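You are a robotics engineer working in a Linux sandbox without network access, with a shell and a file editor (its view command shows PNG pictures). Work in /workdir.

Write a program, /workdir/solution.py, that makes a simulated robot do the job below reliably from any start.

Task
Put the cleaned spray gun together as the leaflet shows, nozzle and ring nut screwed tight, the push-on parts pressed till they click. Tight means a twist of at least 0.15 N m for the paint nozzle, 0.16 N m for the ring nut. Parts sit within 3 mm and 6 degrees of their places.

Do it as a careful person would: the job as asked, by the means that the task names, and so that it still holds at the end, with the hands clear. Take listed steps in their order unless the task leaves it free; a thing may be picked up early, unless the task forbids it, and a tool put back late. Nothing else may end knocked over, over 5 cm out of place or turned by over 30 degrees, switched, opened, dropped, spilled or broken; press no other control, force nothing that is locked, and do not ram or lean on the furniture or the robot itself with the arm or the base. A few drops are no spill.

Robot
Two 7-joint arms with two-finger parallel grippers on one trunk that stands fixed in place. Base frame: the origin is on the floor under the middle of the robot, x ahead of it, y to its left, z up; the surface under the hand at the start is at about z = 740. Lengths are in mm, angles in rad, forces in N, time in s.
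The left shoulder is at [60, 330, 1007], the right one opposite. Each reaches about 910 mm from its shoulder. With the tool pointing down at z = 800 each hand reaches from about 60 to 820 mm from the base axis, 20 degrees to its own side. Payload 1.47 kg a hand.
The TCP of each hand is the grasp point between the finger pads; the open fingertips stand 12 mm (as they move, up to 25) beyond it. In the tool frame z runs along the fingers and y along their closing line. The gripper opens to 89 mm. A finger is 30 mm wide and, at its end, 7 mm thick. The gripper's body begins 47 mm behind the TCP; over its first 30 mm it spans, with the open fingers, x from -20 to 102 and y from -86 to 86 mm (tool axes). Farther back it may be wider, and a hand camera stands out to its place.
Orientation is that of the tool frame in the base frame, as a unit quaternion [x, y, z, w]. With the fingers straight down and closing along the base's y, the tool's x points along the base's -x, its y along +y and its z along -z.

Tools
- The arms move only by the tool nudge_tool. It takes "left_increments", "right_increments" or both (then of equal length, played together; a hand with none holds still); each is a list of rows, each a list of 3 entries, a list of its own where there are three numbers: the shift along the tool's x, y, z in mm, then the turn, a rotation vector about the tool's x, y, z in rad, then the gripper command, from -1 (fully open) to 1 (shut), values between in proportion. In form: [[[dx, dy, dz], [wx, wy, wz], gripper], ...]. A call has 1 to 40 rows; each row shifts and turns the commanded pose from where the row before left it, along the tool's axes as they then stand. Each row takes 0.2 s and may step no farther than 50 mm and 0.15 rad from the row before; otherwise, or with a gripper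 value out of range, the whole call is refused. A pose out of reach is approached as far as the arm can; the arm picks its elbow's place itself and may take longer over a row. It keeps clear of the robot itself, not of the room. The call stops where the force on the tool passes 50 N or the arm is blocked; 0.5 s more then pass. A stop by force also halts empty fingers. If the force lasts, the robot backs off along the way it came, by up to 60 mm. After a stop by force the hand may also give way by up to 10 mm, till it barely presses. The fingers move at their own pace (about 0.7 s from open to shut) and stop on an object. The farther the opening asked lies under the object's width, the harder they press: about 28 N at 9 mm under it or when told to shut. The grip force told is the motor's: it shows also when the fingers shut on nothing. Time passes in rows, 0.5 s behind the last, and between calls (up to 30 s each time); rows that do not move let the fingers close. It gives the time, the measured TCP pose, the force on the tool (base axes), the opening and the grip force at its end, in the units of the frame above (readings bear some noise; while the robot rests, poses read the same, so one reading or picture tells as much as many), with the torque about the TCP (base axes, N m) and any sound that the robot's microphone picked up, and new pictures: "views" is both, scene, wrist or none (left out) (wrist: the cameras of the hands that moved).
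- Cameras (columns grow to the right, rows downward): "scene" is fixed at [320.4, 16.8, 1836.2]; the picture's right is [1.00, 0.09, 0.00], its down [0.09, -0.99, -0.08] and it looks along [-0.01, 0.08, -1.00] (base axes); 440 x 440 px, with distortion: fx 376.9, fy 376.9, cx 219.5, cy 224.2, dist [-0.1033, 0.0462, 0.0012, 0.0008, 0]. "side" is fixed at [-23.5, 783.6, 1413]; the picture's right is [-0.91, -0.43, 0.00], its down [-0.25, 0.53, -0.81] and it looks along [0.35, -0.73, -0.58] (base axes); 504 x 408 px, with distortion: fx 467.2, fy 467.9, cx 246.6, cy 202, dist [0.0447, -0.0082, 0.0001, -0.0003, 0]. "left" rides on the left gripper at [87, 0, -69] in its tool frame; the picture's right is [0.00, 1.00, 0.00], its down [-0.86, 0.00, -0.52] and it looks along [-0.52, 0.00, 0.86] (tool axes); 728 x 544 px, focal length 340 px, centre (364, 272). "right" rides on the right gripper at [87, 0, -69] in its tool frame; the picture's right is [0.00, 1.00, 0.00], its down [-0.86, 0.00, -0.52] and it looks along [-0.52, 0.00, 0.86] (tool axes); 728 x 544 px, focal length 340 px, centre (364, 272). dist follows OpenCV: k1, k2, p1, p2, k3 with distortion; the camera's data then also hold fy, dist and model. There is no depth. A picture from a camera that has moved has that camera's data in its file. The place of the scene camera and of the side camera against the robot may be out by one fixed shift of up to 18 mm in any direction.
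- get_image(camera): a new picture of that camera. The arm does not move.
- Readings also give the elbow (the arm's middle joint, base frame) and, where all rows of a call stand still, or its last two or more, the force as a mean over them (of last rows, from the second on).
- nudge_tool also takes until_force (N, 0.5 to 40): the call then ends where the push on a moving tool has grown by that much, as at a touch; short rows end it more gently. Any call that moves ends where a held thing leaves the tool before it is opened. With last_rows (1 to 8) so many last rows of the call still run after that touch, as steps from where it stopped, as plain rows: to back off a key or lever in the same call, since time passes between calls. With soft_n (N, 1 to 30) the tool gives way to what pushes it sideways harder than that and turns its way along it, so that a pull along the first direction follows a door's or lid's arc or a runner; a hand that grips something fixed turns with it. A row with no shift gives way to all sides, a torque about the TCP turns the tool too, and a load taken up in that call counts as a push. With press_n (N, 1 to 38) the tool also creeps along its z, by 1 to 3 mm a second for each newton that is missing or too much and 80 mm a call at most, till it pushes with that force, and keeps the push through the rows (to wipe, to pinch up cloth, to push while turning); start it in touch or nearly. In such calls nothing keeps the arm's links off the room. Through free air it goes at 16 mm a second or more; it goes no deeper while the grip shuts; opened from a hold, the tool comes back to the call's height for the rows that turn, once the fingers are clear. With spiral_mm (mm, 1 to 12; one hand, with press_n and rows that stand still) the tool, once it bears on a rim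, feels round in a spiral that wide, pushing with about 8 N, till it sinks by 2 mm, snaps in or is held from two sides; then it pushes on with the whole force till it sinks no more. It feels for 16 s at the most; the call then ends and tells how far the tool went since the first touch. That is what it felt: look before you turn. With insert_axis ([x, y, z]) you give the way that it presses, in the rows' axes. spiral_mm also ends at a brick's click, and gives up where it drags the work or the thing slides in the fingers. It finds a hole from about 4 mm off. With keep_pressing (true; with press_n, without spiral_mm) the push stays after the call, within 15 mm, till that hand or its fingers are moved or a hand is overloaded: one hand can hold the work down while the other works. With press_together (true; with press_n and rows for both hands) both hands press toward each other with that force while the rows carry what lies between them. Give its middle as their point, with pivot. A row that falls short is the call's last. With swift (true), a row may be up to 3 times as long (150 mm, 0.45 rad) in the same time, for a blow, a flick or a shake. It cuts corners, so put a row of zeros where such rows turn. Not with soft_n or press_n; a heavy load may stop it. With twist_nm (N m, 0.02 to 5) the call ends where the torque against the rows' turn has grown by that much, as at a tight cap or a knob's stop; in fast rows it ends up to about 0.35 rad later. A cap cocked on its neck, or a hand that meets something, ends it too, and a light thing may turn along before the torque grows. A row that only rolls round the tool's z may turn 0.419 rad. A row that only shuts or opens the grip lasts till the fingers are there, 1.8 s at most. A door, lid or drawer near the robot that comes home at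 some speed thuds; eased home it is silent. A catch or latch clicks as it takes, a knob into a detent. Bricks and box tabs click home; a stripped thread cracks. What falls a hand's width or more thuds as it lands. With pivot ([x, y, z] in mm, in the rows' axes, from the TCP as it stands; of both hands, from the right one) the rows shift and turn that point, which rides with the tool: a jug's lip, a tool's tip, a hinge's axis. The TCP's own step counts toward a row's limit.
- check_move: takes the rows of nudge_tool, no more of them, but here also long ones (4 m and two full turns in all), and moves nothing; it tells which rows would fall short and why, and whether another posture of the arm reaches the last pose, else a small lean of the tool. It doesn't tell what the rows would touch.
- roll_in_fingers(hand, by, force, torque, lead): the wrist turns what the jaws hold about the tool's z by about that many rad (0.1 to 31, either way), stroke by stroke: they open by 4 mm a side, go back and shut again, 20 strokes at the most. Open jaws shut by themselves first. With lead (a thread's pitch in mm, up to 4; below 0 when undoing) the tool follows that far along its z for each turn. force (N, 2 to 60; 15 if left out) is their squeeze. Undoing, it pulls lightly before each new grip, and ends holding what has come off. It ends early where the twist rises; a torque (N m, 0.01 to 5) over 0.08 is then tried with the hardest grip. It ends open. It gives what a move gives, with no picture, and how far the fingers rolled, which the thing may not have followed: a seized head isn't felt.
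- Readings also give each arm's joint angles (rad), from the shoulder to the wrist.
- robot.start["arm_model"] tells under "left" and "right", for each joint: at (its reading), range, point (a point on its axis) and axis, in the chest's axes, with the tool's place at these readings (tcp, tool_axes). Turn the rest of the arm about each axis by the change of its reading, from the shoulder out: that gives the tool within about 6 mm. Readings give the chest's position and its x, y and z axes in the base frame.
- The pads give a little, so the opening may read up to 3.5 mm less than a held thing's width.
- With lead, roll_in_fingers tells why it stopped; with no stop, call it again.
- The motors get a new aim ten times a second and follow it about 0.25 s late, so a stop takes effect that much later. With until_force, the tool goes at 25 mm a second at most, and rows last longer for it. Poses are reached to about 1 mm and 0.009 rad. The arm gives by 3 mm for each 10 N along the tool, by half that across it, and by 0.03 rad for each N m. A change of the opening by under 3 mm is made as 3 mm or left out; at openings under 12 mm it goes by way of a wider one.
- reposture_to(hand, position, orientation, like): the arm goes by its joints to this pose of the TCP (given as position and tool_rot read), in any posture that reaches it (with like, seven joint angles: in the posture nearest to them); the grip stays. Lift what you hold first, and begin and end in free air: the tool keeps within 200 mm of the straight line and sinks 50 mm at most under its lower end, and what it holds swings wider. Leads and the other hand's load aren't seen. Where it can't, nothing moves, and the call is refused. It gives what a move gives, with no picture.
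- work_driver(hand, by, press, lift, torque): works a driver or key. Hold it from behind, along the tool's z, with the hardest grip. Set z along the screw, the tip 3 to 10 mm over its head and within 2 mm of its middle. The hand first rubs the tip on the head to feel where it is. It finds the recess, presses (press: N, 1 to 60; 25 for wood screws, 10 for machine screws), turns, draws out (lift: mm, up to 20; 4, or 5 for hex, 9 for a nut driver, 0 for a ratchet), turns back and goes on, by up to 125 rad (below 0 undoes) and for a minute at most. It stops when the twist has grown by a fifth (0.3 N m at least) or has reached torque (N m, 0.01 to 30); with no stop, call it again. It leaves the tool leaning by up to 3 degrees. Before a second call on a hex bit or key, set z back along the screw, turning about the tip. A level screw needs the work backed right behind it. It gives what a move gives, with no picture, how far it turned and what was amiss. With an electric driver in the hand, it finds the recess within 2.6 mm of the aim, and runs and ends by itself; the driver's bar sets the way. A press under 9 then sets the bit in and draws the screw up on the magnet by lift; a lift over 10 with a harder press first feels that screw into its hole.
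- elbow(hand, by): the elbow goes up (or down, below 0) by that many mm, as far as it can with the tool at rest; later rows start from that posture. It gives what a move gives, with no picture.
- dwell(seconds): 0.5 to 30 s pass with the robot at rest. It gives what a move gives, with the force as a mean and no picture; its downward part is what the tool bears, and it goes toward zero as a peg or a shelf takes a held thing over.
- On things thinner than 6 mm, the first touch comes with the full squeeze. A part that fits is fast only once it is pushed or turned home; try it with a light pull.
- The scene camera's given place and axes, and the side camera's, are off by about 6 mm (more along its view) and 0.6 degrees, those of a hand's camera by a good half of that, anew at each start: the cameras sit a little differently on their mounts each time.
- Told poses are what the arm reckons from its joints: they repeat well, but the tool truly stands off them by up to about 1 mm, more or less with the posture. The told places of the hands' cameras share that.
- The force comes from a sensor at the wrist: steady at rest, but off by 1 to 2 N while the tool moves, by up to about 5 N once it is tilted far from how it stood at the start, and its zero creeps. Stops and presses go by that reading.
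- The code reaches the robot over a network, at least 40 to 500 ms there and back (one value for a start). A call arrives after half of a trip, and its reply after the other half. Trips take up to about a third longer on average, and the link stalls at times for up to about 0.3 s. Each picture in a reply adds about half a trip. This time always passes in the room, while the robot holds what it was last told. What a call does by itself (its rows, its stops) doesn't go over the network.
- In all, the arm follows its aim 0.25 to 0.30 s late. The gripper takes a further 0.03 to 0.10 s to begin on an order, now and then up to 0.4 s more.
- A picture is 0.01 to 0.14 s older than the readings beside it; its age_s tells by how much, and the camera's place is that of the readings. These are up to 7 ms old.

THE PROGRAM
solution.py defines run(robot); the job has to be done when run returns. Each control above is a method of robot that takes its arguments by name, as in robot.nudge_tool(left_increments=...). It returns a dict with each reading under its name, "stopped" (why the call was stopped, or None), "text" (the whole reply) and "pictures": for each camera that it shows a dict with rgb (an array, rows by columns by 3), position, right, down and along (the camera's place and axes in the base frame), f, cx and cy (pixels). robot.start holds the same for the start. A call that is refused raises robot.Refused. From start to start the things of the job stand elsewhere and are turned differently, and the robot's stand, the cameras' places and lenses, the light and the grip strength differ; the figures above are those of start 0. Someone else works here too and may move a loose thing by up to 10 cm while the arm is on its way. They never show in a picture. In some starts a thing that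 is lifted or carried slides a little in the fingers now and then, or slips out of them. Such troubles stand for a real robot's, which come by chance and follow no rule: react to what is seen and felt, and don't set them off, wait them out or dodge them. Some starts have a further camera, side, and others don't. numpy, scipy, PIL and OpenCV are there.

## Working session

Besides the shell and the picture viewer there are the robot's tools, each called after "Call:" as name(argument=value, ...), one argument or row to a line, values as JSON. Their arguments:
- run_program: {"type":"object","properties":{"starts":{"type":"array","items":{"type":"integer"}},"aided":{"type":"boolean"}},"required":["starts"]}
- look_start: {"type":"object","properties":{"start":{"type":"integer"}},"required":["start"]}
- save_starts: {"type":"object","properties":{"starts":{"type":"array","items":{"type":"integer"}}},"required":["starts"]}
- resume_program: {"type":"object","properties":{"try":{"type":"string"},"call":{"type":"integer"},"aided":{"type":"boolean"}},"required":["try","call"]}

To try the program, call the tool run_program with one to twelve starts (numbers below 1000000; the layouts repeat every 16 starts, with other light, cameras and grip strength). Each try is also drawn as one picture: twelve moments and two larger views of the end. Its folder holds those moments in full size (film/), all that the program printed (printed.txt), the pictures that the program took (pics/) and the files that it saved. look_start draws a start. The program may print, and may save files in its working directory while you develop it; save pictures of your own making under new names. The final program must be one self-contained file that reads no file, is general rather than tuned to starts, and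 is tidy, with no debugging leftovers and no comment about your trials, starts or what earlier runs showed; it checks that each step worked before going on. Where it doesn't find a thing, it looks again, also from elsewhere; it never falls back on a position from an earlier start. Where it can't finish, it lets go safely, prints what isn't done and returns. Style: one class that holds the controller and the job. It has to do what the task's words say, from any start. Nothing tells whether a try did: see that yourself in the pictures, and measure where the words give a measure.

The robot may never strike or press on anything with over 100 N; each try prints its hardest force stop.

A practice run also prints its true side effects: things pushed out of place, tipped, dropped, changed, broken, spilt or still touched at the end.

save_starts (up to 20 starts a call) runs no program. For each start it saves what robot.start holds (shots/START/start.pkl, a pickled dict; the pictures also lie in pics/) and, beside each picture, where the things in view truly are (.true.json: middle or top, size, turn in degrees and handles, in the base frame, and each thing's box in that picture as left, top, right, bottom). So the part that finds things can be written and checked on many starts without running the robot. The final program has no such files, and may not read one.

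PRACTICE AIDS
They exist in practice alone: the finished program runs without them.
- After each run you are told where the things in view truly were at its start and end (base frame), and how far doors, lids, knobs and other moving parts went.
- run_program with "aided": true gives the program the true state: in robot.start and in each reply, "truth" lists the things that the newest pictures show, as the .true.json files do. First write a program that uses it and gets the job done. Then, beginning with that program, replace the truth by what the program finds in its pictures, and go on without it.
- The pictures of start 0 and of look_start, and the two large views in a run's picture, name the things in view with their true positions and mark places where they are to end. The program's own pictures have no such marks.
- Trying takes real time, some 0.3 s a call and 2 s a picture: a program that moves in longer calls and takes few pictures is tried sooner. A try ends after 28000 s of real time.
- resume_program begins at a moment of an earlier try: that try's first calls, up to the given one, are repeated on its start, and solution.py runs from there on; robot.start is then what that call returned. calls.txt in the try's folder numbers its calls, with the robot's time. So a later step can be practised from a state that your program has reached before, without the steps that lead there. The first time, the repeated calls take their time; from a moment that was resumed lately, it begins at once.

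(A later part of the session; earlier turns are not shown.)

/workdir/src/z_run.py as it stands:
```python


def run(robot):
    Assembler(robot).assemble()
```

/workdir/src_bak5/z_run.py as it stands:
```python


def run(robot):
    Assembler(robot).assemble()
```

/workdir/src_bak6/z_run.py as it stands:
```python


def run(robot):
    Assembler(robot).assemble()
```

```bash
cd /workdir; F='candidate.* 0\.[0123]|watch|perch.* 0\.[0123]|TRUE seat|CMP|SLID|SEARCH'; for a in "78 strainer" "80 strainer" "80 filter" "80 spring" "75 stem" "76 stem"; do set -- $a; echo "## $a"; ./g 067 $1 "$2" 130 | grep -Ev "$F" | sed -n '/DROPPED/,$p' | awk '!s[$0]++' | head -14; done
```

```text
## 78 strainer
  DROPPED at [ -28.55 -220.83  133.47]
TRUTH tube strainer [-61.33 -97.46  10.23] foot/top [-2. 24.] tilt 90 yaw 169.0
SETBACK tube strainer (drop)
   candidate tube strainer 0.43 [-60.37 -96.07  14.05] [ 0. -0.  1.]
   candidate tube strainer 0.47 [-60.82 -94.02  14.05] [-0. -0.  1.]
  plan tube strainer right direct True lean 45 az 30 held [-13.84   0.    32.82] [ 0.71 -0.   -0.71] 3.3s
   candidate tube strainer 0.46 [-61.78 -93.81  14.05] [-0. -0.  1.]
SETBACK tube strainer something has been moved
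  plan: none 2.1s
   candidate tube strainer 0.49 [-61.69 -92.44  14.05] [0. 0. 1.]
  plan tube strainer right direct True lean 45 az 30 held [-12.84   0.    32.32] [ 0.71 -0.   -0.71] 3.7s
   >> nudge_tool stopped in row 3 (right hand): the held thing left the tool; the commanded pose is now the measured one
move right False [363.49 -56.01 826.88] [ 27.68  13.94 -30.79] [-0.1  0.8  0.6]  stopped in row 3 (right hand): the held thing lef
SETBACK tube strainer it can't be lifted
## 80 strainer
  DROPPED at [ -28.31 -221.21  134.25]
TRUTH tube strainer [-57.46 -68.75  10.61] foot/top [-3. 24.] tilt 90 yaw -179.0
SETBACK tube strainer (drop)
  plan: none 1.0s
   pressing [-1.2 -1.4  2.2] 2.108418351908881 [-45.   0.   0.]
   candidate tube strainer 0.46 [-54.49 -68.26  19.5 ] [ 0. -1.  0.]
  plan: none 0.7s
   pressing [-0.9 -0.7  1.6] -2.2350183271001924 [-45.   0.   0.]
   perch tube strainer 0.65 [-57.82 -67.79  11.01] [ 0.   -1.   -0.05]
SETBACK tube strainer it isn't to be found
   candidate tube strainer 0.47 [-55.44 -68.18  15.88] [-0.01 -1.   -0.02]
   candidate tube strainer 0.41 [-55.53 -64.11  15.39] [-0.01 -1.   -0.06]
   perch tube strainer 0.65 [-58.02 -67.72  10.86] [ 0.   -1.   -0.04]
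FAILED tube strainer: it isn't to be found
## 80 filter
  DROPPED at [  0.21  59.22 154.27]
TRUTH air filter [-75.46  43.25  11.61] foot/top [-1. 25.] tilt 90 yaw 14.0
SETBACK air filter (drop)
  seat air filter score -0.01 height 0.8 tilt 0.9 [-0.01  1.29] yaw 0.0
  seat air filter score 0.06 height -1.1 tilt 1.6 [0.01 0.28] yaw 0.0
  plan: none 0.5s
SETBACK air filter there is no way to take it
   candidate air filter 0.98 [-75.19  44.3   12.31] [-0.25  0.97 -0.04]
   candidate air filter 0.96 [-75.22  44.38  12.32] [-0.24  0.97 -0.03]
   candidate air filter 0.96 [-75.31  44.7   12.21] [-0.24  0.97 -0.03]
  plan: none 0.8s
   candidate air filter 0.97 [-75.12  44.48  12.32] [-0.24  0.97 -0.03]
   candidate air filter 0.96 [-75.2   44.78  12.24] [-0.24  0.97 -0.03]
  plan: none 0.6s
## 80 spring
  DROPPED at [  0.18  -0.45 199.88]
TRUTH valve spring [-70.46 100.25   5.61] foot/top [-2. 14.] tilt 90 yaw -114.0
SETBACK valve spring (drop)
  seat valve spring score -0.12 height 0.6 tilt 0.9 [0.3  0.35] yaw -0.0
  seat valve spring score -0.11 height 1.9 tilt 1.2 [ 0.67 -0.49] yaw -0.0
   candidate valve spring 0.60 [-82.31  45.84   6.14] [-0.31  0.95 -0.01]
  plan: none 0.8s
SETBACK valve spring there is no way to take it
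   candidate valve spring 0.62 [-81.15  42.5    6.62] [-0.31  0.95 -0.04]
   candidate valve spring 0.62 [-81.15  42.49   6.54] [-0.31  0.95 -0.04]
   candidate valve spring 0.41 [-53.37  89.15  17.8 ] [-0.  0.  1.]
   candidate valve spring 0.40 [24.42 92.36 21.09] [ 1.   -0.01  0.  ]
  plan valve spring right direct False lean 19 az -5 held [32.39  0.   31.1 ] [-0.97 -0.   -0.26] 3.8s
SETBACK valve spring something has been moved
## 75 stem
  DROPPED at [-57.49   5.57 188.66]
TRUTH valve stem [-62.46  25.22   6.23] foot/top [-5. 18.] tilt 83 yaw -170.0
SETBACK valve stem (drop)
  plan: none 0.5s
   pressing [0.  0.6 3.5] -2.4061941576037498 [-17.22  41.57   0.  ]
  plan: none 1.0s
   pressing [-0.2  1.6  3.1] -3.6556829134931377 [-17.22  41.57   0.  ]
   pressing [-0.3  1.4  3.5] -2.4253453728595105 [-17.22  41.57   0.  ]
  plan: none 0.7s
   candidate valve stem 0.62 [-62.55  23.77   6.55] [-0.04  1.   -0.01]
SETBACK valve stem something has been moved
SETBACK valve stem it isn't to be found
  plan: none 0.6s
FAILED valve stem: it isn't to be found
## 76 stem
  DROPPED at [-34.85 -34.59 192.17]
TRUTH valve stem [-54.59  15.3    5.71] foot/top [-5. 18.] tilt 83 yaw 178.0
SETBACK valve stem (drop)
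  plan: none 0.9s
   pressing [-0.4  0.7  2.2] -6.0529699392434395 [-17.22  41.57   0.  ]
  plan: none 0.6s
SETBACK valve stem it doesn't lie as planned
   candidate valve stem 0.49 [-57.79  22.74  25.5 ] [0. 0. 1.]
SETBACK valve stem something has been moved
  plan valve stem right direct False lean 45 az -45 held [-20.15   0.    38.1 ] [ 0.71 -0.   -0.71] 3.6s
   candidate valve stem 0.62 [-54.15  12.58   7.78] [-0.05  0.99 -0.14]
SETBACK valve stem there is no way to take it
   candidate valve stem 0.54 [-54.36  13.14   7.43] [-0.06  0.99 -0.15]
   candidate valve stem 0.52 [-55.44  12.45   7.82] [-0.24  0.96 -0.17]
```

```bash
cd /workdir; F='candidate.* 0\.[0123]|watch|perch.* 0\.[0123]|TRUE seat|CMP|SLID|SEARCH|seat cup'; for a in "76 gasket" "77 gasket" "80 gasket"; do set -- $a; echo "## $a"; ./g 067 $1 "$2" 130 | grep -Ev "$F" | sed -n '/DROPPED/,$p' | awk '!s[$0]++' | head -11; done; ./g 067 79 knob 130 | grep -E 'SETBACK|plan|TRUTH' | cut -c1-100| uniq -c | head -24
```

```text
## 76 gasket
  DROPPED at [  -1.44 -102.7   148.17]
TRUTH cup gasket [  47.41 -146.7    11.71] foot/top [-3. 27.] tilt 160 yaw 78.0
SETBACK cup gasket (drop)
  plan cup gasket right direct False lean 16 az -66 held [-12.44  24.7   28.34] [ 0.5   0.   -0.87] 1.5s
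  plan cup gasket left direct True lean 1 az -86 held [-0.   -2.5  49.58] [0. 1. 0.] 1.2s
   inserted to 8.3 of 9.2 [ 1.  -1.3 -2.5]
   pushed 0.6 [ 13.1 -33.1  -8.6] False
   pushed 0.5 [ 12.6 -32.6  -6.7] False
SETBACK cup gasket it isn't in the fingers
   candidate cup gasket 0.60 [   1.52 -141.19   16.9 ] [ 0. -0.  1.]
  plan: none 0.2s
## 77 gasket
  DROPPED at [  10.32 -137.38  152.78]
TRUTH cup gasket [153.81 -72.65   1.58] foot/top [0. 5.] tilt 0 yaw 12.0
SETBACK cup gasket (drop)
   candidate cup gasket 1.16 [155.18 -71.86   1.92] [0. 0. 1.]
  plan cup gasket right direct False lean 38 az 60 held [-12.96  24.7   28.66] [ 0.62  0.   -0.79] 2.1s
   candidate cup gasket 1.15 [-156.12  -84.05    1.94] [0. 0. 1.]
unreachable left [([399.0, -102.0, 970.0], np.float64(-120.0)), ([399.0, -102.0, 788.0], np.float64(-120.0)), ([352.0, -122.0, 820
  plan cup gasket left direct False lean 38 az -60 held [-12.96  24.7   28.66] [ 0.62  0.   -0.79] 3.4s
unreachable left [([370.0, -25.0, 875.0], np.float64(-60.0)), ([400.0, -101.0, 875.0], np.float64(-120.0)), ([400.0, -101.0, 788.0
   candidate cup gasket 1.11 [-121.2   -82.54   28.94] [-1.   -0.01  0.  ]
  plan cup gasket left direct True lean 0 az -89 held [-0.   -2.5  49.58] [0. 1. 0.] 1.3s
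## 80 gasket
  DROPPED at [   0.68 -102.28  150.5 ]
TRUTH cup gasket [ 43.54 -98.75  16.61] foot/top [15. 20.] tilt 0 yaw -124.0
SETBACK cup gasket (drop)
   candidate cup gasket 1.13 [ 43.81 -98.29  16.88] [ 0. -0.  1.]
unreachable right [([277.0, -44.0, 970.0], np.float64(-180.0)), ([277.0, -44.0, 773.0], np.float64(-180.0)), ([225.0, -44.0, 803.0
unreachable left [([277.0, -44.0, 970.0], np.float64(-180.0)), ([277.0, -44.0, 773.0], np.float64(-180.0)), ([225.0, -44.0, 803.0]
  plan: none 3.0s
   candidate cup gasket 1.13 [ 43.93 -98.22  16.88] [-0. -0.  1.]
  plan: none 2.8s
   candidate cup gasket 1.13 [ 43.8  -98.23  16.89] [-0.  0.  1.]
   pressing [-0.1 -1.4  1.6] -3.1229704934170286 [ 31.82 -31.82   0.  ]
      1   plan fan knob left direct True lean 0 az -30 held [ 0.    0.   26.92] [ 0. -0. -1.] 0.5s
      1 TRUTH fan knob [ 198.68 -209.27    7.19] foot/top [ 0. 17.] tilt 180 yaw -118.0
      1 SETBACK fan knob (drop)
      1   plan: none 2.6s
      1   plan: none 4.3s
      1   plan: none 4.7s
      1   plan: none 1.8s
      2   plan: none 1.7s
      1   plan: none 1.6s
      1   plan: none 1.4s
      1   plan: none 1.8s
      1   plan: none 1.5s
      1   plan: none 2.4s
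```

```bash
cd /workdir; awk '/^===== fan knob/{on=1} /^===== air filter/{on=0} on' runs/067_start79/log.txt | grep -E -A1 'pressing|candidate fan knob (0\.[6-9]|1)' | grep -v -e '^--' -e 'candidate fan knob 0\.[0-5]' -e plan: | cut -c1-150 | awk '!s[$0]++' | head -30; F='candidate.* 0\.[0123]|watch|perch.* 0\.[0123]|CMP held|SLID|SEARCH';  awk '/^===== cup gasket/{on=1} /^===== suction/{on=0} on' runs/067_start76/log.txt | grep -Ev "$F" | sed -n '/pushed 0.5/,/SETBACK/p' | cut -c1-140 | tail -32
```

```text
   candidate fan knob 0.84 [ 198.44 -210.95    8.4 ] [-0.  0. -1.]
unreachable left [([622.0, 488.0, 970.0], np.float64(-0.0)), ([622.0, 488.0, 767.0], np.float64(-0.0)), ([570.0, 488.0, 797.0], np.float64(-0.0))]
   pressing [-0.9 -0.1  1.3] 1.6214268224821353 [-45.   0.   0.]
move right True [ 664.37 -110.88  781.08] [ 0.4  1.  -0.4] [-0.2  0.1 -0.6] {'until_force': 15}  
   candidate fan knob 1.00 [ 198.22 -211.89    8.42] [ 0.  0. -1.]
   pressing [-0.8  0.1  1.3] 1.0720055939967779 [-45.   0.   0.]
move right True [ 661.63 -104.48  780.51] [-0.1  0.8 -0.3] [-0.5  0.2 -0.4] {'until_force': 15}  
   candidate fan knob 0.85 [ 198.2  -213.03    8.4 ] [ 0.  0. -1.]
   pressing [-0.7  0.1  1.3] 1.5366574949863434 [-45.   0.   0.]
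move right True [ 661.79 -105.23  780.99] [-0.5 -0.5 -0.3] [-0.1  0.2 -0.5] {'until_force': 15}  
   candidate fan knob 0.90 [ 197.26 -212.87    8.42] [ 0.  0. -1.]
   pressing [ 0.  -0.1  1.9] -0.6930272003742175 [-45.   0.   0.]
move right True [ 670.49 -104.05  781.15] [ 0.1 -0.9  1.2] [ 1.  -0.4  2.6] {'until_force': 15}  
   candidate fan knob 0.88 [ 153.13 -213.5     8.4 ] [-0.  0. -1.]
   pressing [-0.3 -0.3  2.1] -1.7570972366676187 [-17.22  41.57   0.  ]
move right True [654.83 -63.99 780.09] [-0.18 -0.47  1.4 ] [ 0.3 -1.2  3. ] {'until_force': 15}  
   candidate fan knob 0.84 [ 135.25 -171.95    8.39] [-0.  0. -1.]
   pressing [ 0.1 -0.4  2.2] -0.8155150607213955 [-17.22  41.57   0.  ]
move right True [636.76 -21.22 781.04] [ 0.02 -0.37  1.3 ] [ 0.1 -1.2  3.1] {'until_force': 15}  
   candidate fan knob 0.84 [ 117.55 -131.19    8.41] [-0.  0. -1.]
   pressing [ 0.2 -0.1  2.1] -0.6539481559285605 [ 17.22 -41.57   0.  ]
move right True [654.07 -64.36 781.2 ] [ 0.48 -0.53  1.2 ] [0.  1.  2.9] {'until_force': 15}  
   candidate fan knob 0.85 [ 135.05 -174.37    8.4 ] [ 0. -0. -1.]
   candidate fan knob 0.85 [ 135.06 -174.37    8.4 ] [ 0. -0. -1.]
   pressing [1. 0. 2.] -1.6470745361286845 [-17.22  41.57   0.  ]
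move right True [637.36 -24.63 780.21] [-0.08 -1.37  1.4 ] [ 1.1 -1.   3. ] {'until_force': 15}  
   candidate fan knob 0.85 [ 117.48 -134.95    8.4 ] [ 0. -0. -1.]
   candidate fan knob 0.85 [ 117.47 -134.95    8.4 ] [ 0. -0. -1.]
   pressing [ 0.1 -0.1  1.8] -1.7055371253534304 [ 17.22 -41.57   0.  ]
move right True [653.06 -68.8  780.14] [-1.32  0.37  1.4 ] [-0.2  1.2  2.9] {'until_force': 15}  
   pushed 0.5 [ 12.6 -32.6  -6.7] False
move left True [525.41 -82.32 856.34] [ 0.2 -0.2 -0.3] [ 0.1 -0.8  0.3]   
move left True [525.42 -88.32 856.34] [ 0.59 -0.4  -0.4 ] [ 0.1  0.1 -0.1]   
move left True [525.42 -88.19 901.34] [ 0.39  0.07 -0.2 ] [ 0.4  0.5 -0.1]   
grip left 46 45.8 0.1 [ 0.4  0.4 -0.2]
look left my/361_check_seat_gasket bias [ 0.25 -1.52 -0.05]
  TRUE seat miss [-0.74  1.6  -0.29] tilt 90 yaw 0.0
  seat cup gasket score 0.68 height 0.2 tilt 0.4 [-0.22 -0.25] yaw -0.0
grip left 67.9 67.9 0.1 [0.3 0.4 0. ]
move left True [525.77 -79.6  899.5 ] [-0.12 -0.02 -0.25] [0.3 0.2 0. ]   
move left True [525.77 -79.6  854.5 ] [-0.12 -0.02 -0.75] [0.4 0.1 0.3] {'until_force': 3}  
grip left 54.9 56.0 2.6 [0.4 0.2 0.4]
move left True [525.78 -85.6  854.5 ] [-0.03  0.08 -0.75] [0.4 0.2 0. ] {'until_force': 20}  
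grip left 67.9 67.5 0.2 [0.3 0.2 0.1]
move left True [525.77 -79.6  854.5 ] [-0.22 -0.02 -1.15] [0.  0.3 0.2] {'until_force': 3}  
grip left 54.9 56.0 2.8 [0.1 0.2 0.3]
move left True [525.79 -88.6  854.5 ] [-0.14 -0.12 -0.75] [0.3 0.3 0. ] {'until_force': 20}  
grip left 67.9 67.9 0.1 [0.5 0.3 0.1]
move left True [525.79 -88.6  909.5 ] [ 0.06 -0.22  0.05] [ 0.4  0.2 -0.2]   
grip left 12 11.9 0.0 [ 0.3 -0.1  0.1]
move left True [525.77 -77.5  913.97] [-0.01 -0.12  0.28] [ 0.4  0.4 -0.1]   
look left my/362_take_gasket_off_gasket bias [-0.05 -1.74 -0.21]
move left True [525.85 -77.21 900.65] [-0.2   0.27  0.04] [0.3 0.5 0.1]   
move left True [525.85 -77.21 888.65] [-0.3  -0.23 -0.16] [0.3 0.4 0.1] {'until_force': 3}  
  CMP located cup gasket err [-0.23 58.3  75.39] tilt est 90.0 true 53.0
grip left 1.2 0.0 23.1 [0.2 0.3 0.2]
grip left 0 0.0 22.2 [0.3 0.2 0. ]
look left my/363_close_on_gasket bias [ 0.1  -1.5   0.15]
SETBACK cup gasket it isn't in the fingers
```

```bash
cd /workdir; ls; wc -l src/*; cat build.py; cat cfg
```

```text
__pycache__
base.py
build.py
cfg
dev0.py
devbase.py
f
g
lg
lib.py
pics
runs
shots
solution.py
src
src_bak1
src_bak2
src_bak3
src_bak4
src_bak5
src_bak6
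start0
tmp
   291 src/a_geometry.py
   194 src/b_models.py
   281 src/c_vision.py
    95 src/d_grasps.py
   160 src/e_controller.py
    36 src/f_bench.py
   220 src/g_finding.py
   209 src/h_planning.py
   464 src/i_handling.py
   101 src/j_job.py
     4 src/z_run.py
  2055 total
import glob,sys
src=''.join(open(f).read() for f in sorted(glob.glob('/workdir/src/[a-y]_*.py')))
if len(sys.argv)>1: src+='\n\n'+open('/workdir/devbase.py').read()+open(sys.argv[1]).read()
else: src+=open('/workdir/src/z_run.py').read()
open('/workdir/solution.py','w').write(src); compile(src,'s','exec'); print(src.count('\n'),'lines')
#!/bin/bash
# cfg 'RESUME' SEED 'DROPS'
cd /workdir; sed -i '/^RESUME=/,$d' tmp/drop.py; echo "RESUME=$1;SEED=$2
DROPS=${3:-[n.split()[1] for n in PARTS]}" >> tmp/drop.py; python3 build.py tmp/drop.py
```

```bash
cd /workdir; cat src/a_geometry.py src/b_models.py
```

```text
import heapq
from contextlib import suppress
from functools import lru_cache
from itertools import combinations, islice, product
from typing import NamedTuple

import cv2
import numpy as np
from scipy.ndimage import gaussian_filter, maximum_filter
from scipy.optimize import least_squares
from scipy.spatial.transform import Rotation

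inv = np.linalg.inv
norm = np.linalg.norm
radians = np.radians
UP = np.array([0.0, 0.0, 1.0])
HANDS = ("left", "right")
OPEN = 88.8
HOVER = 60.0        # how far short of a grasp the hand stops to look
RETREAT = 45.0      # how far it draws back from a part
HIGH = 970.0        # a height of the TCP at which it clears the gun
LOOKING = 0.54      # the lean at which its camera looks straight down
STEPS = 30          # the most that one part is given


# ---------------------------------------------------------------- poses

def frame(position=(0, 0, 0), turn=(0, 0, 0)):
    """A 4 x 4 pose from a position and a rotation vector."""
    pose = np.eye(4)
    pose[:3, :3] = Rotation.from_rotvec(np.array(turn, float)).as_matrix()
    pose[:3, 3] = position
    return pose


def apply(pose, points):
    return np.asarray(points, float) @ pose[:3, :3].T + pose[:3, 3]


def turn_of(pose):
    return Rotation.from_matrix(pose[:3, :3]).as_rotvec()


def shifted(pose, by):
    return frame(by) @ pose


def backed(tool, by):
    return tool @ frame((0, 0, -by))


def raised(pose, height):
    return shifted(pose, max(height - pose[2, 3], 0) * UP)


def circle(count):
    """Level directions all round."""
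    a = np.linspace(0, 2 * np.pi, count, endpoint=False)
    return np.stack([np.cos(a), np.sin(a), 0 * a], 1)


def wrap(angle, period=2 * np.pi):
    return (angle + period / 2) % period - period / 2


def angle_between(a, b):
    return np.arctan2(norm(np.cross(a, b)), np.dot(a, b))


def swing(a, b):
    """The shortest rotation vector that takes direction a to direction b."""
    axis = np.cross(a, b)
    if norm(axis) < 1e-9:
        return np.array([angle_between(a, b), 0.0, 0.0])
    return axis / norm(axis) * angle_between(a, b)


def onto(pose, goal):
    """The smallest motion that puts a pose's origin and z axis on those of the goal."""
    return frame(goal[:3, 3], swing(pose[:3, 2], goal[:3, 2])) @ frame(-pose[:3, 3])


def pointing_down(position, azimuth, lean=0.0):
    """A tool pose with the camera on the side of the azimuth; a positive lean raises the camera."""
    return frame(position, (0, 0, azimuth)) @ frame(turn=(np.pi, 0, 0)) @ frame(turn=(0, lean, 0))


def lean_and_azimuth(tool):
    lean = swing(-UP, tool[:3, 2])
    side = (frame(turn=-lean) @ tool)[:3, 0]
    return lean, np.arctan2(side[1], side[0])


# ---------------------------------------------------------------- solids
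# A shape is a list of solids, each (kind, pose, figures).

def turned(*profile, at=np.eye(4)):
    """A solid of revolution; its (radius, height) corners run out along the foot and up the outside."""
    return "turned", at, np.array(profile, float)


def block(low, high, at=np.eye(4)):
    return "block", at, np.sort(np.array([low, high], float), 0)


def rod(radius, low, high, at=np.eye(4)):
    return turned((0, low), (radius, low), (radius, high), (0, high), at=at)


def placed(shape, pose):
    return [(kind, pose @ at, figures) for kind, at, figures in shape]


def turned_edges(profile, eye, step):
    """Corner circles and side contours: points, tangents, outward offsets and whether they bound the view."""
    runs = np.roll(profile, -1, 0) - profile
    normals = np.stack([runs[:, 1], -runs[:, 0]], 1) / norm(runs, axis=1)[:, None]
    for (r, z), run, normal, before in zip(profile, runs, normals, np.roll(normals, 1, 0)):
        if r > 0:
            radial = circle(int(2 * np.pi * r / step) + 4)
            points = r * radial + z * UP
            faces = [n[0] * radial + n[1] * UP for n in (normal, before)]
            facing = [((eye - points) * face).sum(1) for face in faces]
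            yield points, np.cross(UP, radial), faces[0] + faces[1], facing[0] * facing[1] < 0
        count = int(norm(run) / step)
        if run[1] > 0 and count:
            grazing = (r - normal[1] * (eye[2] - z) / normal[0]) / max(norm(eye[:2]), 1e-6)
            for side in (-1, 1) if abs(grazing) < 1 else ():
                a = np.arctan2(eye[1], eye[0]) + side * np.arccos(grazing)
                plane = np.array([[np.cos(a), np.sin(a), 0], UP])
                along = (np.arange(count)[:, None] + 0.5) / count
                yield (((r, z) + along * run) @ plane, np.tile(run @ plane / norm(run), (count, 1)),
                       np.tile(normal @ plane, (count, 1)), np.ones(count, bool))


def block_edges(corners, eye, step):
    axes = np.eye(3)
    for i, j, k in ((0, 1, 2), (1, 2, 0), (2, 0, 1)):
        count = int(np.ptp(corners[:, i]) / step)
        for a, b in ((0, 0), (0, 1), (1, 0), (1, 1)):
            points = np.outer(np.linspace(*corners[:, i], count + 2)[1:-1], axes[i])
            points += corners[a, j] * axes[j] + corners[b, k] * axes[k]
            faces = (2 * a - 1) * axes[j], (2 * b - 1) * axes[k]
            yield (points, np.tile(axes[i], (count, 1)), np.tile(faces[0] + faces[1], (count, 1)),
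                   ((eye - points) @ faces[0]) * ((eye - points) @ faces[1]) < 0)


def hidden(shape, points, eye):
    """Which of the points the shape hides from the eye."""
    hit = np.zeros(len(points), bool)
    for kind, at, figures in shape:
        start = (points - at[:3, 3]) @ at[:3, :3]
        ray = (eye - points) @ at[:3, :3]
        with np.errstate(all="ignore"):
            t = (bounds(kind, figures)[:, None] - start) / ray
            enter, leave = t.min(0).max(1), t.max(0).min(1)
            boxed = (leave > np.maximum(enter, 0)) & (enter < 1)
            if kind == "block" or not boxed.any():
                hit |= boxed
                continue
            a, b, c = [(p[:, :2] * q[:, :2]).sum(1) for p, q in ((ray, ray), (ray, start), (start, start))]
            for (r0, z0), (r1, z1) in zip(figures, np.roll(figures, -1, 0)):
                if z0 == z1:
                    t = (z0 - start[:, 2]) / ray[:, 2]
                    radius = np.sqrt(a * t * t + 2 * b * t + c)
                    hit |= (t > 0) & (t < 1) & ((radius - r0) * (radius - r1) < 0)
                elif r0 or r1:
                    slope = (r1 - r0) / (z1 - z0)
                    u, v = r0 + slope * (start[:, 2] - z0), slope * ray[:, 2]
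                    root = np.sqrt((b - u * v) ** 2 - (a - v * v) * (c - u * u))
                    for t in (u * v - b + np.array([-root, root])) / (a - v * v):
                        z = start[:, 2] + t * ray[:, 2]
                        hit |= (t > 0) & (t < 1) & ((z - z0) * (z - z1) < 0)
    return hit


def edges(shape, eye, step):
    """The shape's edges as seen from the eye: points, tangents and whether they are contours."""
    found = []
    for kind, at, figures in shape:
        local_eye = (eye - at[:3, 3]) @ at[:3, :3]
        for points, tangents, outward, contour in (turned_edges if kind == "turned" else block_edges)(
                figures, local_eye, step):
            found.append((apply(at, points), tangents @ at[:3, :3].T, outward @ at[:3, :3].T, contour))
    points, tangents, outward, contour = map(np.concatenate, zip(*found))
    seen = ~hidden(shape, points + 0.1 * outward, eye)
    return points[seen], tangents[seen], contour[seen]


def bounds(kind, figures):
    if kind == "block":
        return figures
    radius = figures[:, 0].max()
    return np.array([[-radius, -radius, figures[:, 1].min()], [radius, radius, figures[:, 1].max()]])


def packed(shape):
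    """A shape as arrays for quick distances: axes, middles, half sizes, roundness and half extents."""
    limits = np.array([bounds(kind, figures) for kind, _, figures in shape])
    poses = np.array([at for _, at, _ in shape])
    axes, halves = poses[:, :3, :3], (limits[:, 1] - limits[:, 0]) / 2
    return (axes, np.einsum("nij,nj->ni", axes, limits.mean(1)) + poses[:, :3, 3], halves,
            [kind == "turned" for kind, _, _ in shape], np.einsum("nij,nj->ni", abs(axes), halves))


def distances(solids, points, limit):
    """How near each point comes to packed solids, up to a limit; turned ones count as full cylinders."""
    axes, middles, halves, rounded, extents = solids
    points = np.ascontiguousarray(points.T)
    low, high = points.min(1) - limit, points.max(1) + limit
    nearest = np.full(points.shape[1], float(limit))
    for i in np.flatnonzero(((middles + extents > low) & (middles - extents < high)).all(1)):
        gaps = abs(axes[i].T @ (points - middles[i][:, None]))
        if rounded[i]:
            gaps[1] = np.sqrt(gaps[0] ** 2 + gaps[1] ** 2)
        gaps = (gaps - halves[i][:, None])[int(rounded[i]):]
        nearest = np.minimum(nearest, np.sqrt((np.maximum(gaps, 0) ** 2).sum(0)) + np.minimum(gaps.max(0), 0))
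    return nearest


def hull(shape, margin=0.0):
    """The shape, grown by a margin, with each turned solid as a stack of full cylinders."""
    solids = []
    for kind, at, figures in shape:
        if kind == "block":
            solids.append(block(figures[0] - margin, figures[1] + margin, at))
        else:
            solids += [rod(max(r0, r1) + margin, z0 - margin, z1 + margin, at)
                       for (r0, z0), (r1, z1) in zip(figures, figures[1:]) if z1 > z0]
    return solids


def surface(shape, step):
    """Points all over the shape's outside."""
    found = []
    for kind, at, figures in shape:
        low, high = bounds(kind, figures)
        axes = [np.linspace(a, b, int(np.ceil((b - a) / step)) + 1) for a, b in zip(low, high)]
        points = np.stack(np.meshgrid(*axes), -1).reshape(-1, 3)
        points = points[((points == low) | (points == high)).any(1)]
        if kind == "turned":
            points[:, :2] *= (high[0] / np.maximum(norm(points[:, :2], axis=1), high[0]))[:, None]
        found.append(apply(at, points))
    return np.vstack(found)


# ---------------------------------------------------------------- the hand

def fingertip(width):
    """How far the fingertips stand beyond the TCP; they swing on links of 55 mm."""
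    return np.sqrt(55.0 ** 2 - (width / 2 - 8.9) ** 2) - 30.0


def fingers(width, margin=0.0):
    """Pads, their backs and the links, in the tool frame."""
    tip, pad = fingertip(width), width / 2
    blocks = [((-15, pad, tip - 46), (15, pad + 8, tip)), ((-13, pad, tip - 46), (13, pad + 15, tip - 9)),
              ((-16, pad - 6, -50), (16, pad + 24, tip - 40)), ((-8, pad, -80), (8, 0.75 * pad + 56, tip - 58))]
    return [block(np.subtract(low, margin), np.add(high, margin), frame(turn=(0, 0, side)))
            for low, high in blocks for side in (0, np.pi)]


MOUNT = frame((86.75, 0, -69.45), (0, -0.5435, 0)) @ frame(turn=(0, 0, np.pi / 2))
HAND = [block((-23, -54, -75), (38, 54, -47)), block((-38, -52, -175), (40, 52, -75)),
        block((-58, -18, -124), (-30, 18, -79)), block((40, -6, -128), (90, 6, -92)),
        block((-14, -14, -28), (14, 14, 0), frame((87, 0, -69), (0, -0.543, 0))),
        rod(58, -250, -165), rod(125, -300, -195)]


@lru_cache(None)
def hand_points(width):
    """Points on the fingers, their links, the gripper's body and the wrist, each with a margin for its coarseness."""
    return ((surface(fingers(width)[:4], 6), 0), (surface(fingers(width)[4:], 8), 1),
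            (surface(HAND[:5], 11), 2), (surface(HAND[5:], 30), 5))


def clearance(solids, tools, width, limit=8.0):
    """How near the hand comes to packed solids at any of the poses, up to a limit."""
    for tool in tools:
        for points, margin in hand_points(round(width)):
            limit = min(limit, distances(solids, apply(tool, points), limit + margin).min() - margin)
            if limit < 0:
                return limit
    return limit


def fingertip_edges(width):
    """Points along the edges of the finger ends, dense enough for the smallest posts."""
    tip = fingertip(width)
    rim = [(x, tip) for x in np.linspace(-15, 15, 16)] + [(x, tip - z) for x in (-15, 15) for z in range(2, 16, 2)]
    return np.array([(x, side * (width / 2 + y), z) for x, z in rim for y in (0, 4, 8) for side in (-1, 1)])


# ---------------------------------------------------------------- the gun, its bench and its parts
# Gun frame: on the table under the barrel, z up the barrel, y from the grip to the filter housing.

TABLE_HEIGHT = 740.0
CUP_AXIS = frame((0, 0, 100), (np.pi / 2, 0, 0))
GUN = [
    turned((0, 24), (20.6, 24), (20.6, 125), (11, 125), (11, 134.4), (10.4, 135), (7.6, 135), (7.6, 106), (0, 106)),
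    turned((0, 47), (17, 47), (17, 75), (14.6, 75), (14.6, 84.2), (13.1, 84.2), (13.1, 48), (0, 48),
           at=frame((0, 60, 0))),
    turned((0, 52.5), (11.9, 52.5), (11.9, 69.8), (4, 69.8), (4, 78.8), (3.1, 79.7), (0, 79.7), at=frame((-56, 0, 0))),
    turned((0, 18), (11, 18), (11, 61.8), (29, 61.8), (32, 65), (32, 71.9), (19.9, 71.9), (19.9, 84), (6.5, 84),
           (5.3, 82.8), (5.3, 70), (0, 70), at=CUP_AXIS),
] + [rod(3.4, 15, 15.5, frame((x, y, 0))) for x in (-33, 33) for y in (-138, 88)]
GUN_REST = [block((-45, -150, 0), (45, 100, 15)), block((-50, -8, 50), (-19, 8, 68)), block((-10, 19, 36), (10, 46, 51)),
            block((-14, -135, 22), (14, -19, 62)), block((-9, -95, 62), (9, -19, 72)),
            block((-7, -154, 35), (7, -135, 49))]
MATS = [block((-185, 115, 0), (120, 320, 6)), block((-180, -335, 0), (95, -205, 6))]
HOLDERS = [block((-165, 190, 0), (-135, 220, 33)), rod(4, 0, 24, frame((-150, 140, 0))),
           rod(13.5, 0, 15, frame((-150, 280, 0))), block((13, -286.3, 0), (83, -268.3, 26))] + [
    block((x + left, y - half, 0), (x + right, y + half, top - sunk))
    for x, places, inner, half, top in ((-60, (-235, -305), 5.8, 4, 23), (-144, (-263, -280), 11.4, 2, 24.5))
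    for y in places for left, right, sunk in ((-inner - 4, -inner, 0), (-inner, inner, inner), (inner, inner + 4, 0))]
SCREWS = [rod(6, 0, 7, frame((x, y, 0))) for xs, ys in (((-177, 112), (123, 312)), ((-172, 87), (-327, -213)))
          for x in xs for y in ys]
NEIGHBOURS = [block((-180, 455, 0), (85, 545, 8)), block((-3, 462, 0), (73, 538, 75)),
              block((-96, 469, 0), (-34, 531, 37)), block((-164, 481, 0), (-126, 519, 31)),
              block((-190, 595, 0), (90, 900, 20)), block((-190, 685, 0), (90, 900, 200)),
              block((0, 490, 0), (100, 950, 330), frame((140, 0, 0), (0, radians(30), 0))),
              block((200, 490, 0), (350, 950, 100))]
TABLE = [block((-230, -400, -50), (450, 950, 0))]
LEAFLET = [block((0, -210, 0), (3, 210, 302), frame((0, 0, 2), (0, radians(30), 0)))]
LEAFLET_ROOM = [block((-4, -215, 0), (60, 215, 306), frame(turn=(0, radians(30), 0))), block((-5, -215, 0), (198, 215, 3))]


class Part(NamedTuple):
    """A part stands on z = 0 of its own frame, with the end that goes on first at the bottom."""
    shape: list
    seat: np.ndarray    # its pose in the gun frame
    lead: float         # how far over the seat it is clear of the gun,
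    guided: float       # and how far over it it may be let go
    width: float        # the diameter that is gripped,
    zone: tuple         # and the heights between which it has it
    ledge: tuple        # the height that the fingers must stay over, and how far to each side of the axis
    short: float = 0.0  # how far over the seat the fingers meet the gun


PARTS = {
    "fan knob": Part(
        [turned((4.3, 0), (11.9, 0), (11.9, 14.3), (9.6, 16.8), (0, 16.8), (0, 11), (4.3, 11))],
        frame((-56, 0, 70)), lead=10, guided=6, width=23.7, zone=(1, 14), ledge=(2, 4)),
    "air filter": Part(
        [turned((0, 0.3), (11.8, 0.3), (11.8, 3), (11.8, 38.4), (11.8, 41.2), (0, 41.2))],
        frame((0, 60, 50)), lead=35, guided=20, width=23.6, zone=(1, 41), ledge=(29, 10), short=6.5),
    "filter cover": Part(
        [turned((15.3, 0), (18.95, 0), (18.95, 18.65), (17, 20.7), (0, 20.7), (0, 18), (15.3, 18))],
        frame((0, 60, 76)), lead=16, guided=5.5, width=37.9, zone=(1, 18), ledge=(3, 4)),
    "valve spring": Part(
        [turned((4.7, 0), (6.05, 0), (6.05, 35.6), (4.7, 35.6))],
        frame((0, 0, 105)), lead=30, guided=18, width=12.6, zone=(0, 36), ledge=(24, 10), short=7.5),
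    "valve stem": Part(
        [turned((0, 0), (2.5, 0), (3.45, 1), (3.45, 24.2), (6.5, 24.2), (6.5, 32.7), (2.4, 32.7), (2.4, 49), (0, 51))],
        frame((0, 0, 117)), lead=24, guided=15, width=12.8, zone=(24, 33), ledge=(24, 2)),
    "nozzle seal": Part(
        [turned((11.55, 0.9), (12.25, 0.2), (15.25, 0.2), (15.95, 0.9), (15.95, 3.05), (15.25, 3.75), (12.25, 3.75),
                (11.55, 3.05))],
        frame((0, 0, 125)), lead=10, guided=7, width=31, zone=(0.5, 3.5), ledge=(-3, 14), short=3),
    "paint nozzle": Part(
        [turned((11.7, 0), (14.9, 0), (14.9, 13.8), (11.3, 20.3), (10.6, 24.3), (5, 30.3), (5, 40.3), (2.9, 42.2),
                (0, 42.2), (0, 9), (11.7, 9))],
        frame((0, 0, 129)), lead=40, guided=5.8, width=29.4, zone=(0.5, 13.5), ledge=(-5, 14), short=3),
    "air baffle": Part(
        [turned((16.9, 0), (20.35, 0), (20.35, 11.8), (16.9, 11.8))],
        frame((0, 0, 125)), lead=46, guided=10, width=40.9, zone=(0.5, 11.5), ledge=(1.5, 5)),
    "air cap": Part(
        [turned((16, 0), (20.4, 0), (20.4, 3.9), (17.6, 3.9), (17.6, 29.9), (6, 29.9), (6, 26), (16, 26)),
         block((9.4, -3.75, 29.9), (16.2, 3.75, 41.4)), block((-16.2, -3.75, 29.9), (-9.4, 3.75, 41.4))],
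        frame((0, 0, 137), (0, 0, np.pi / 2)), lead=34, guided=5, width=35.3, zone=(5, 29), ledge=(10, 11)),
    "ring nut": Part(
        [turned((22, 0), (26.65, 0), (26.65, 28.5), (18.35, 28.5), (18.35, 25), (22, 25))],
        frame((0, 0, 116.5)), lead=63, guided=9, width=53.4, zone=(1, 25), ledge=(6, 4), short=6),
    "cup gasket": Part(
        [turned((20.8, 0.4), (28.95, 0.4), (28.95, 4.6), (20.8, 4.6))],
        CUP_AXIS @ frame((0, 0, 72)), lead=12, guided=9.2, width=4.2, zone=(0.5, 4.5), ledge=(-4.5, 14), short=7.5),
    "suction tube": Part(
        [turned((3, 0.4), (5.05, 0.4), (5.05, 13.1), (5.05, 16.8), (5.05, 99.6), (3, 99.6))],
        CUP_AXIS @ frame((0, 0, 72)), lead=12, guided=6, width=10.1, zone=(28, 58), ledge=(25, 30)),
    "tube strainer": Part(
        [turned((6.5, 0), (9.5, 0), (10.5, 1), (10.5, 12.5), (10.5, 24.1), (6.5, 28.1), (0, 28.1), (0, 12), (5.5, 12),
                (5.5, 1))],
        CUP_AXIS @ frame((0, 0, 160)), lead=12, guided=6, width=21, zone=(1, 24), ledge=(-20, 4)),
}
SEAL, CAP, GASKET, TUBE, STRAINER = "nozzle seal", "air cap", "cup gasket", "suction tube", "tube strainer"
# The opening with which the fingers bear on each part that is pressed home.
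PUSH_ON = {"fan knob": 0, "filter cover": 0, SEAL: 24.5, GASKET: 46, "suction tube": 0, "tube strainer": 0}
PITCH = {"paint nozzle": 1.0, "ring nut": 2.0}
TIGHT = 0.22
SQUASHED = 16.5     # the seal's width in a firm grip
PINCH = frame((0, 2.5, fingertip(4.2) + 25), (np.pi / 2, 0, 0))    # the gasket, held by its two faces
WALL = frame((-4, 24.7, 1.8), (np.pi, 0, 0))    # where the fingers' corners take it when it lies flat
SLACK = ("air filter", "valve spring", "valve stem")      # these have play in their seats
ENDS_ALIKE = ("air filter", "valve spring", SEAL, "air baffle", GASKET)
DARK_BAND = {"suction tube": 15.0, "tube strainer": 6.0}    # its height; it tells the part's two ends apart
IN_HOLDER = {"nozzle seal": frame((-150, 280, 15)), "cup gasket": frame((48, -274.8, 35), (np.pi / 2, 0, 0)),
             "suction tube": frame((-60, -220, 22.5), (np.pi / 2, 0, 0)),
             "tube strainer": frame((-144, -260, 24), (np.pi / 2, 0, 0))}
# Ranges of hue, saturation, brightness against the table's, and contrast to the surroundings.
GREY = (-60, 300), (0, 0.35), (0, 9), (0.25, 9)
PALE = (-60, 300), (0, 0.35), (0.45, 9), (0, 9)
BRASS = (27, 58), (0.66, 1), (0.25, 9), (0, 9)
TINTS = {"fan knob": ((7, 29), (0.62, 1), (0.5, 9), (0, 9)), "filter cover": ((172, 198), (0.28, 1), (0.1, 9), (0, 9)),
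         "nozzle seal": ((-12, 8), (0.58, 1), (0.3, 9), (0, 9)), "air baffle": ((210, 236), (0.42, 1), (0.1, 9), (0, 9)),
         "ring nut": ((-60, 300), (0, 0.4), (0, 0.55), (0, 9)), "cup gasket": ((100, 145), (0.4, 1), (0.1, 9), (0, 9)),
         "tube strainer": ((242, 280), (0.22, 1), (0.15, 9), (0, 9)), "paint nozzle": BRASS, "air cap": BRASS,
         "air filter": GREY, "valve spring": GREY, "valve stem": GREY, "suction tube": GREY}


def length_of(name):
    return max(bounds(kind, figures)[1, 2] for kind, _, figures in PARTS[name].shape)


def radius_of(name):
    return norm(skin(name)[:, :2], axis=1).max()


def leeway_of(name):
    """How far over its seat a part may stand before it is made fast."""
    if name in PITCH:
        return PARTS[name].guided - 1
    return PARTS[name].guided + 3 * (name == GASKET) if name in PUSH_ON else 2.5


def middle_of(name, pose):
    return apply(pose, length_of(name) / 2 * UP)


def is_seated(name, pose, leeway):
    """Whether a pose in the frame of the seat is on it, or no more than the leeway over it."""
    x, y, height = middle_of(name, pose) - length_of(name) / 2 * UP
    tilt = np.degrees(angle_between(pose[:3, 2], UP))
    yaw = np.degrees(wrap(np.arctan2(pose[1, 0], pose[0, 0]), np.pi))
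    allowed = 16 if name in (SEAL, GASKET) and leeway > 3 else 8 if name in SLACK else 5
    return -2.5 < height < leeway and np.hypot(x, y) < 2.5 and tilt < allowed and (name != CAP or abs(yaw) < 4.5)


def reversed_pose(name, pose):
    return pose @ frame(length_of(name) * UP, (np.pi, 0, 0))


@lru_cache(None)
def skin(name):
    """Points all over a part."""
    found = []
    for solid in PARTS[name].shape:
        if solid[0] == "block":
            found.append(surface([solid], 4))
            continue
        for corner, following in zip(solid[2], np.roll(solid[2], -1, 0)):
            rings = np.linspace(corner, following, int(norm(following - corner) / 4) + 1, endpoint=False)
            found += [r * circle(48) + z * UP for r, z in rings if r > 0]
    return np.vstack(found)


def lowered(name, pose, floor):
    """A part's pose, let down onto a packed floor."""
    for _ in range(3):
        pose = shifted(pose, -distances(floor, apply(pose, skin(name)), 30).min() * UP)
    return pose


def overhang(name, pose, floor):
    """How far a part's middle is beyond all its points of contact with a packed floor, and which way."""
    points = apply(pose, skin(name))
    gaps = distances(floor, points, 30)
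    ways = circle(24)
    reach = ((points - middle_of(name, pose))[gaps < gaps.min() + 1.0] @ ways.T).max(0)
    return -reach.min(), ways[reach.argmin()]


def rests(name, pose, floor):
    return overhang(name, pose, floor)[0] < 1 + 0.22 * length_of(name) * (abs(pose[2, 2]) < 0.7)


def tipped(name, pose, floor):
    """The pose that a part comes to by tipping over the edge that it stands on."""
    way = overhang(name, pose, floor)[1]
    for _ in range(14):
        middle = middle_of(name, pose)
        pose = lowered(name, frame(middle, 0.05 * np.cross(UP, way)) @ shifted(pose, -middle), floor)
        points = apply(pose, skin(name))
        if (distances(floor, points[(points - middle) @ way > 4.5], 2) < 0.5).any():
            break
    return pose
```

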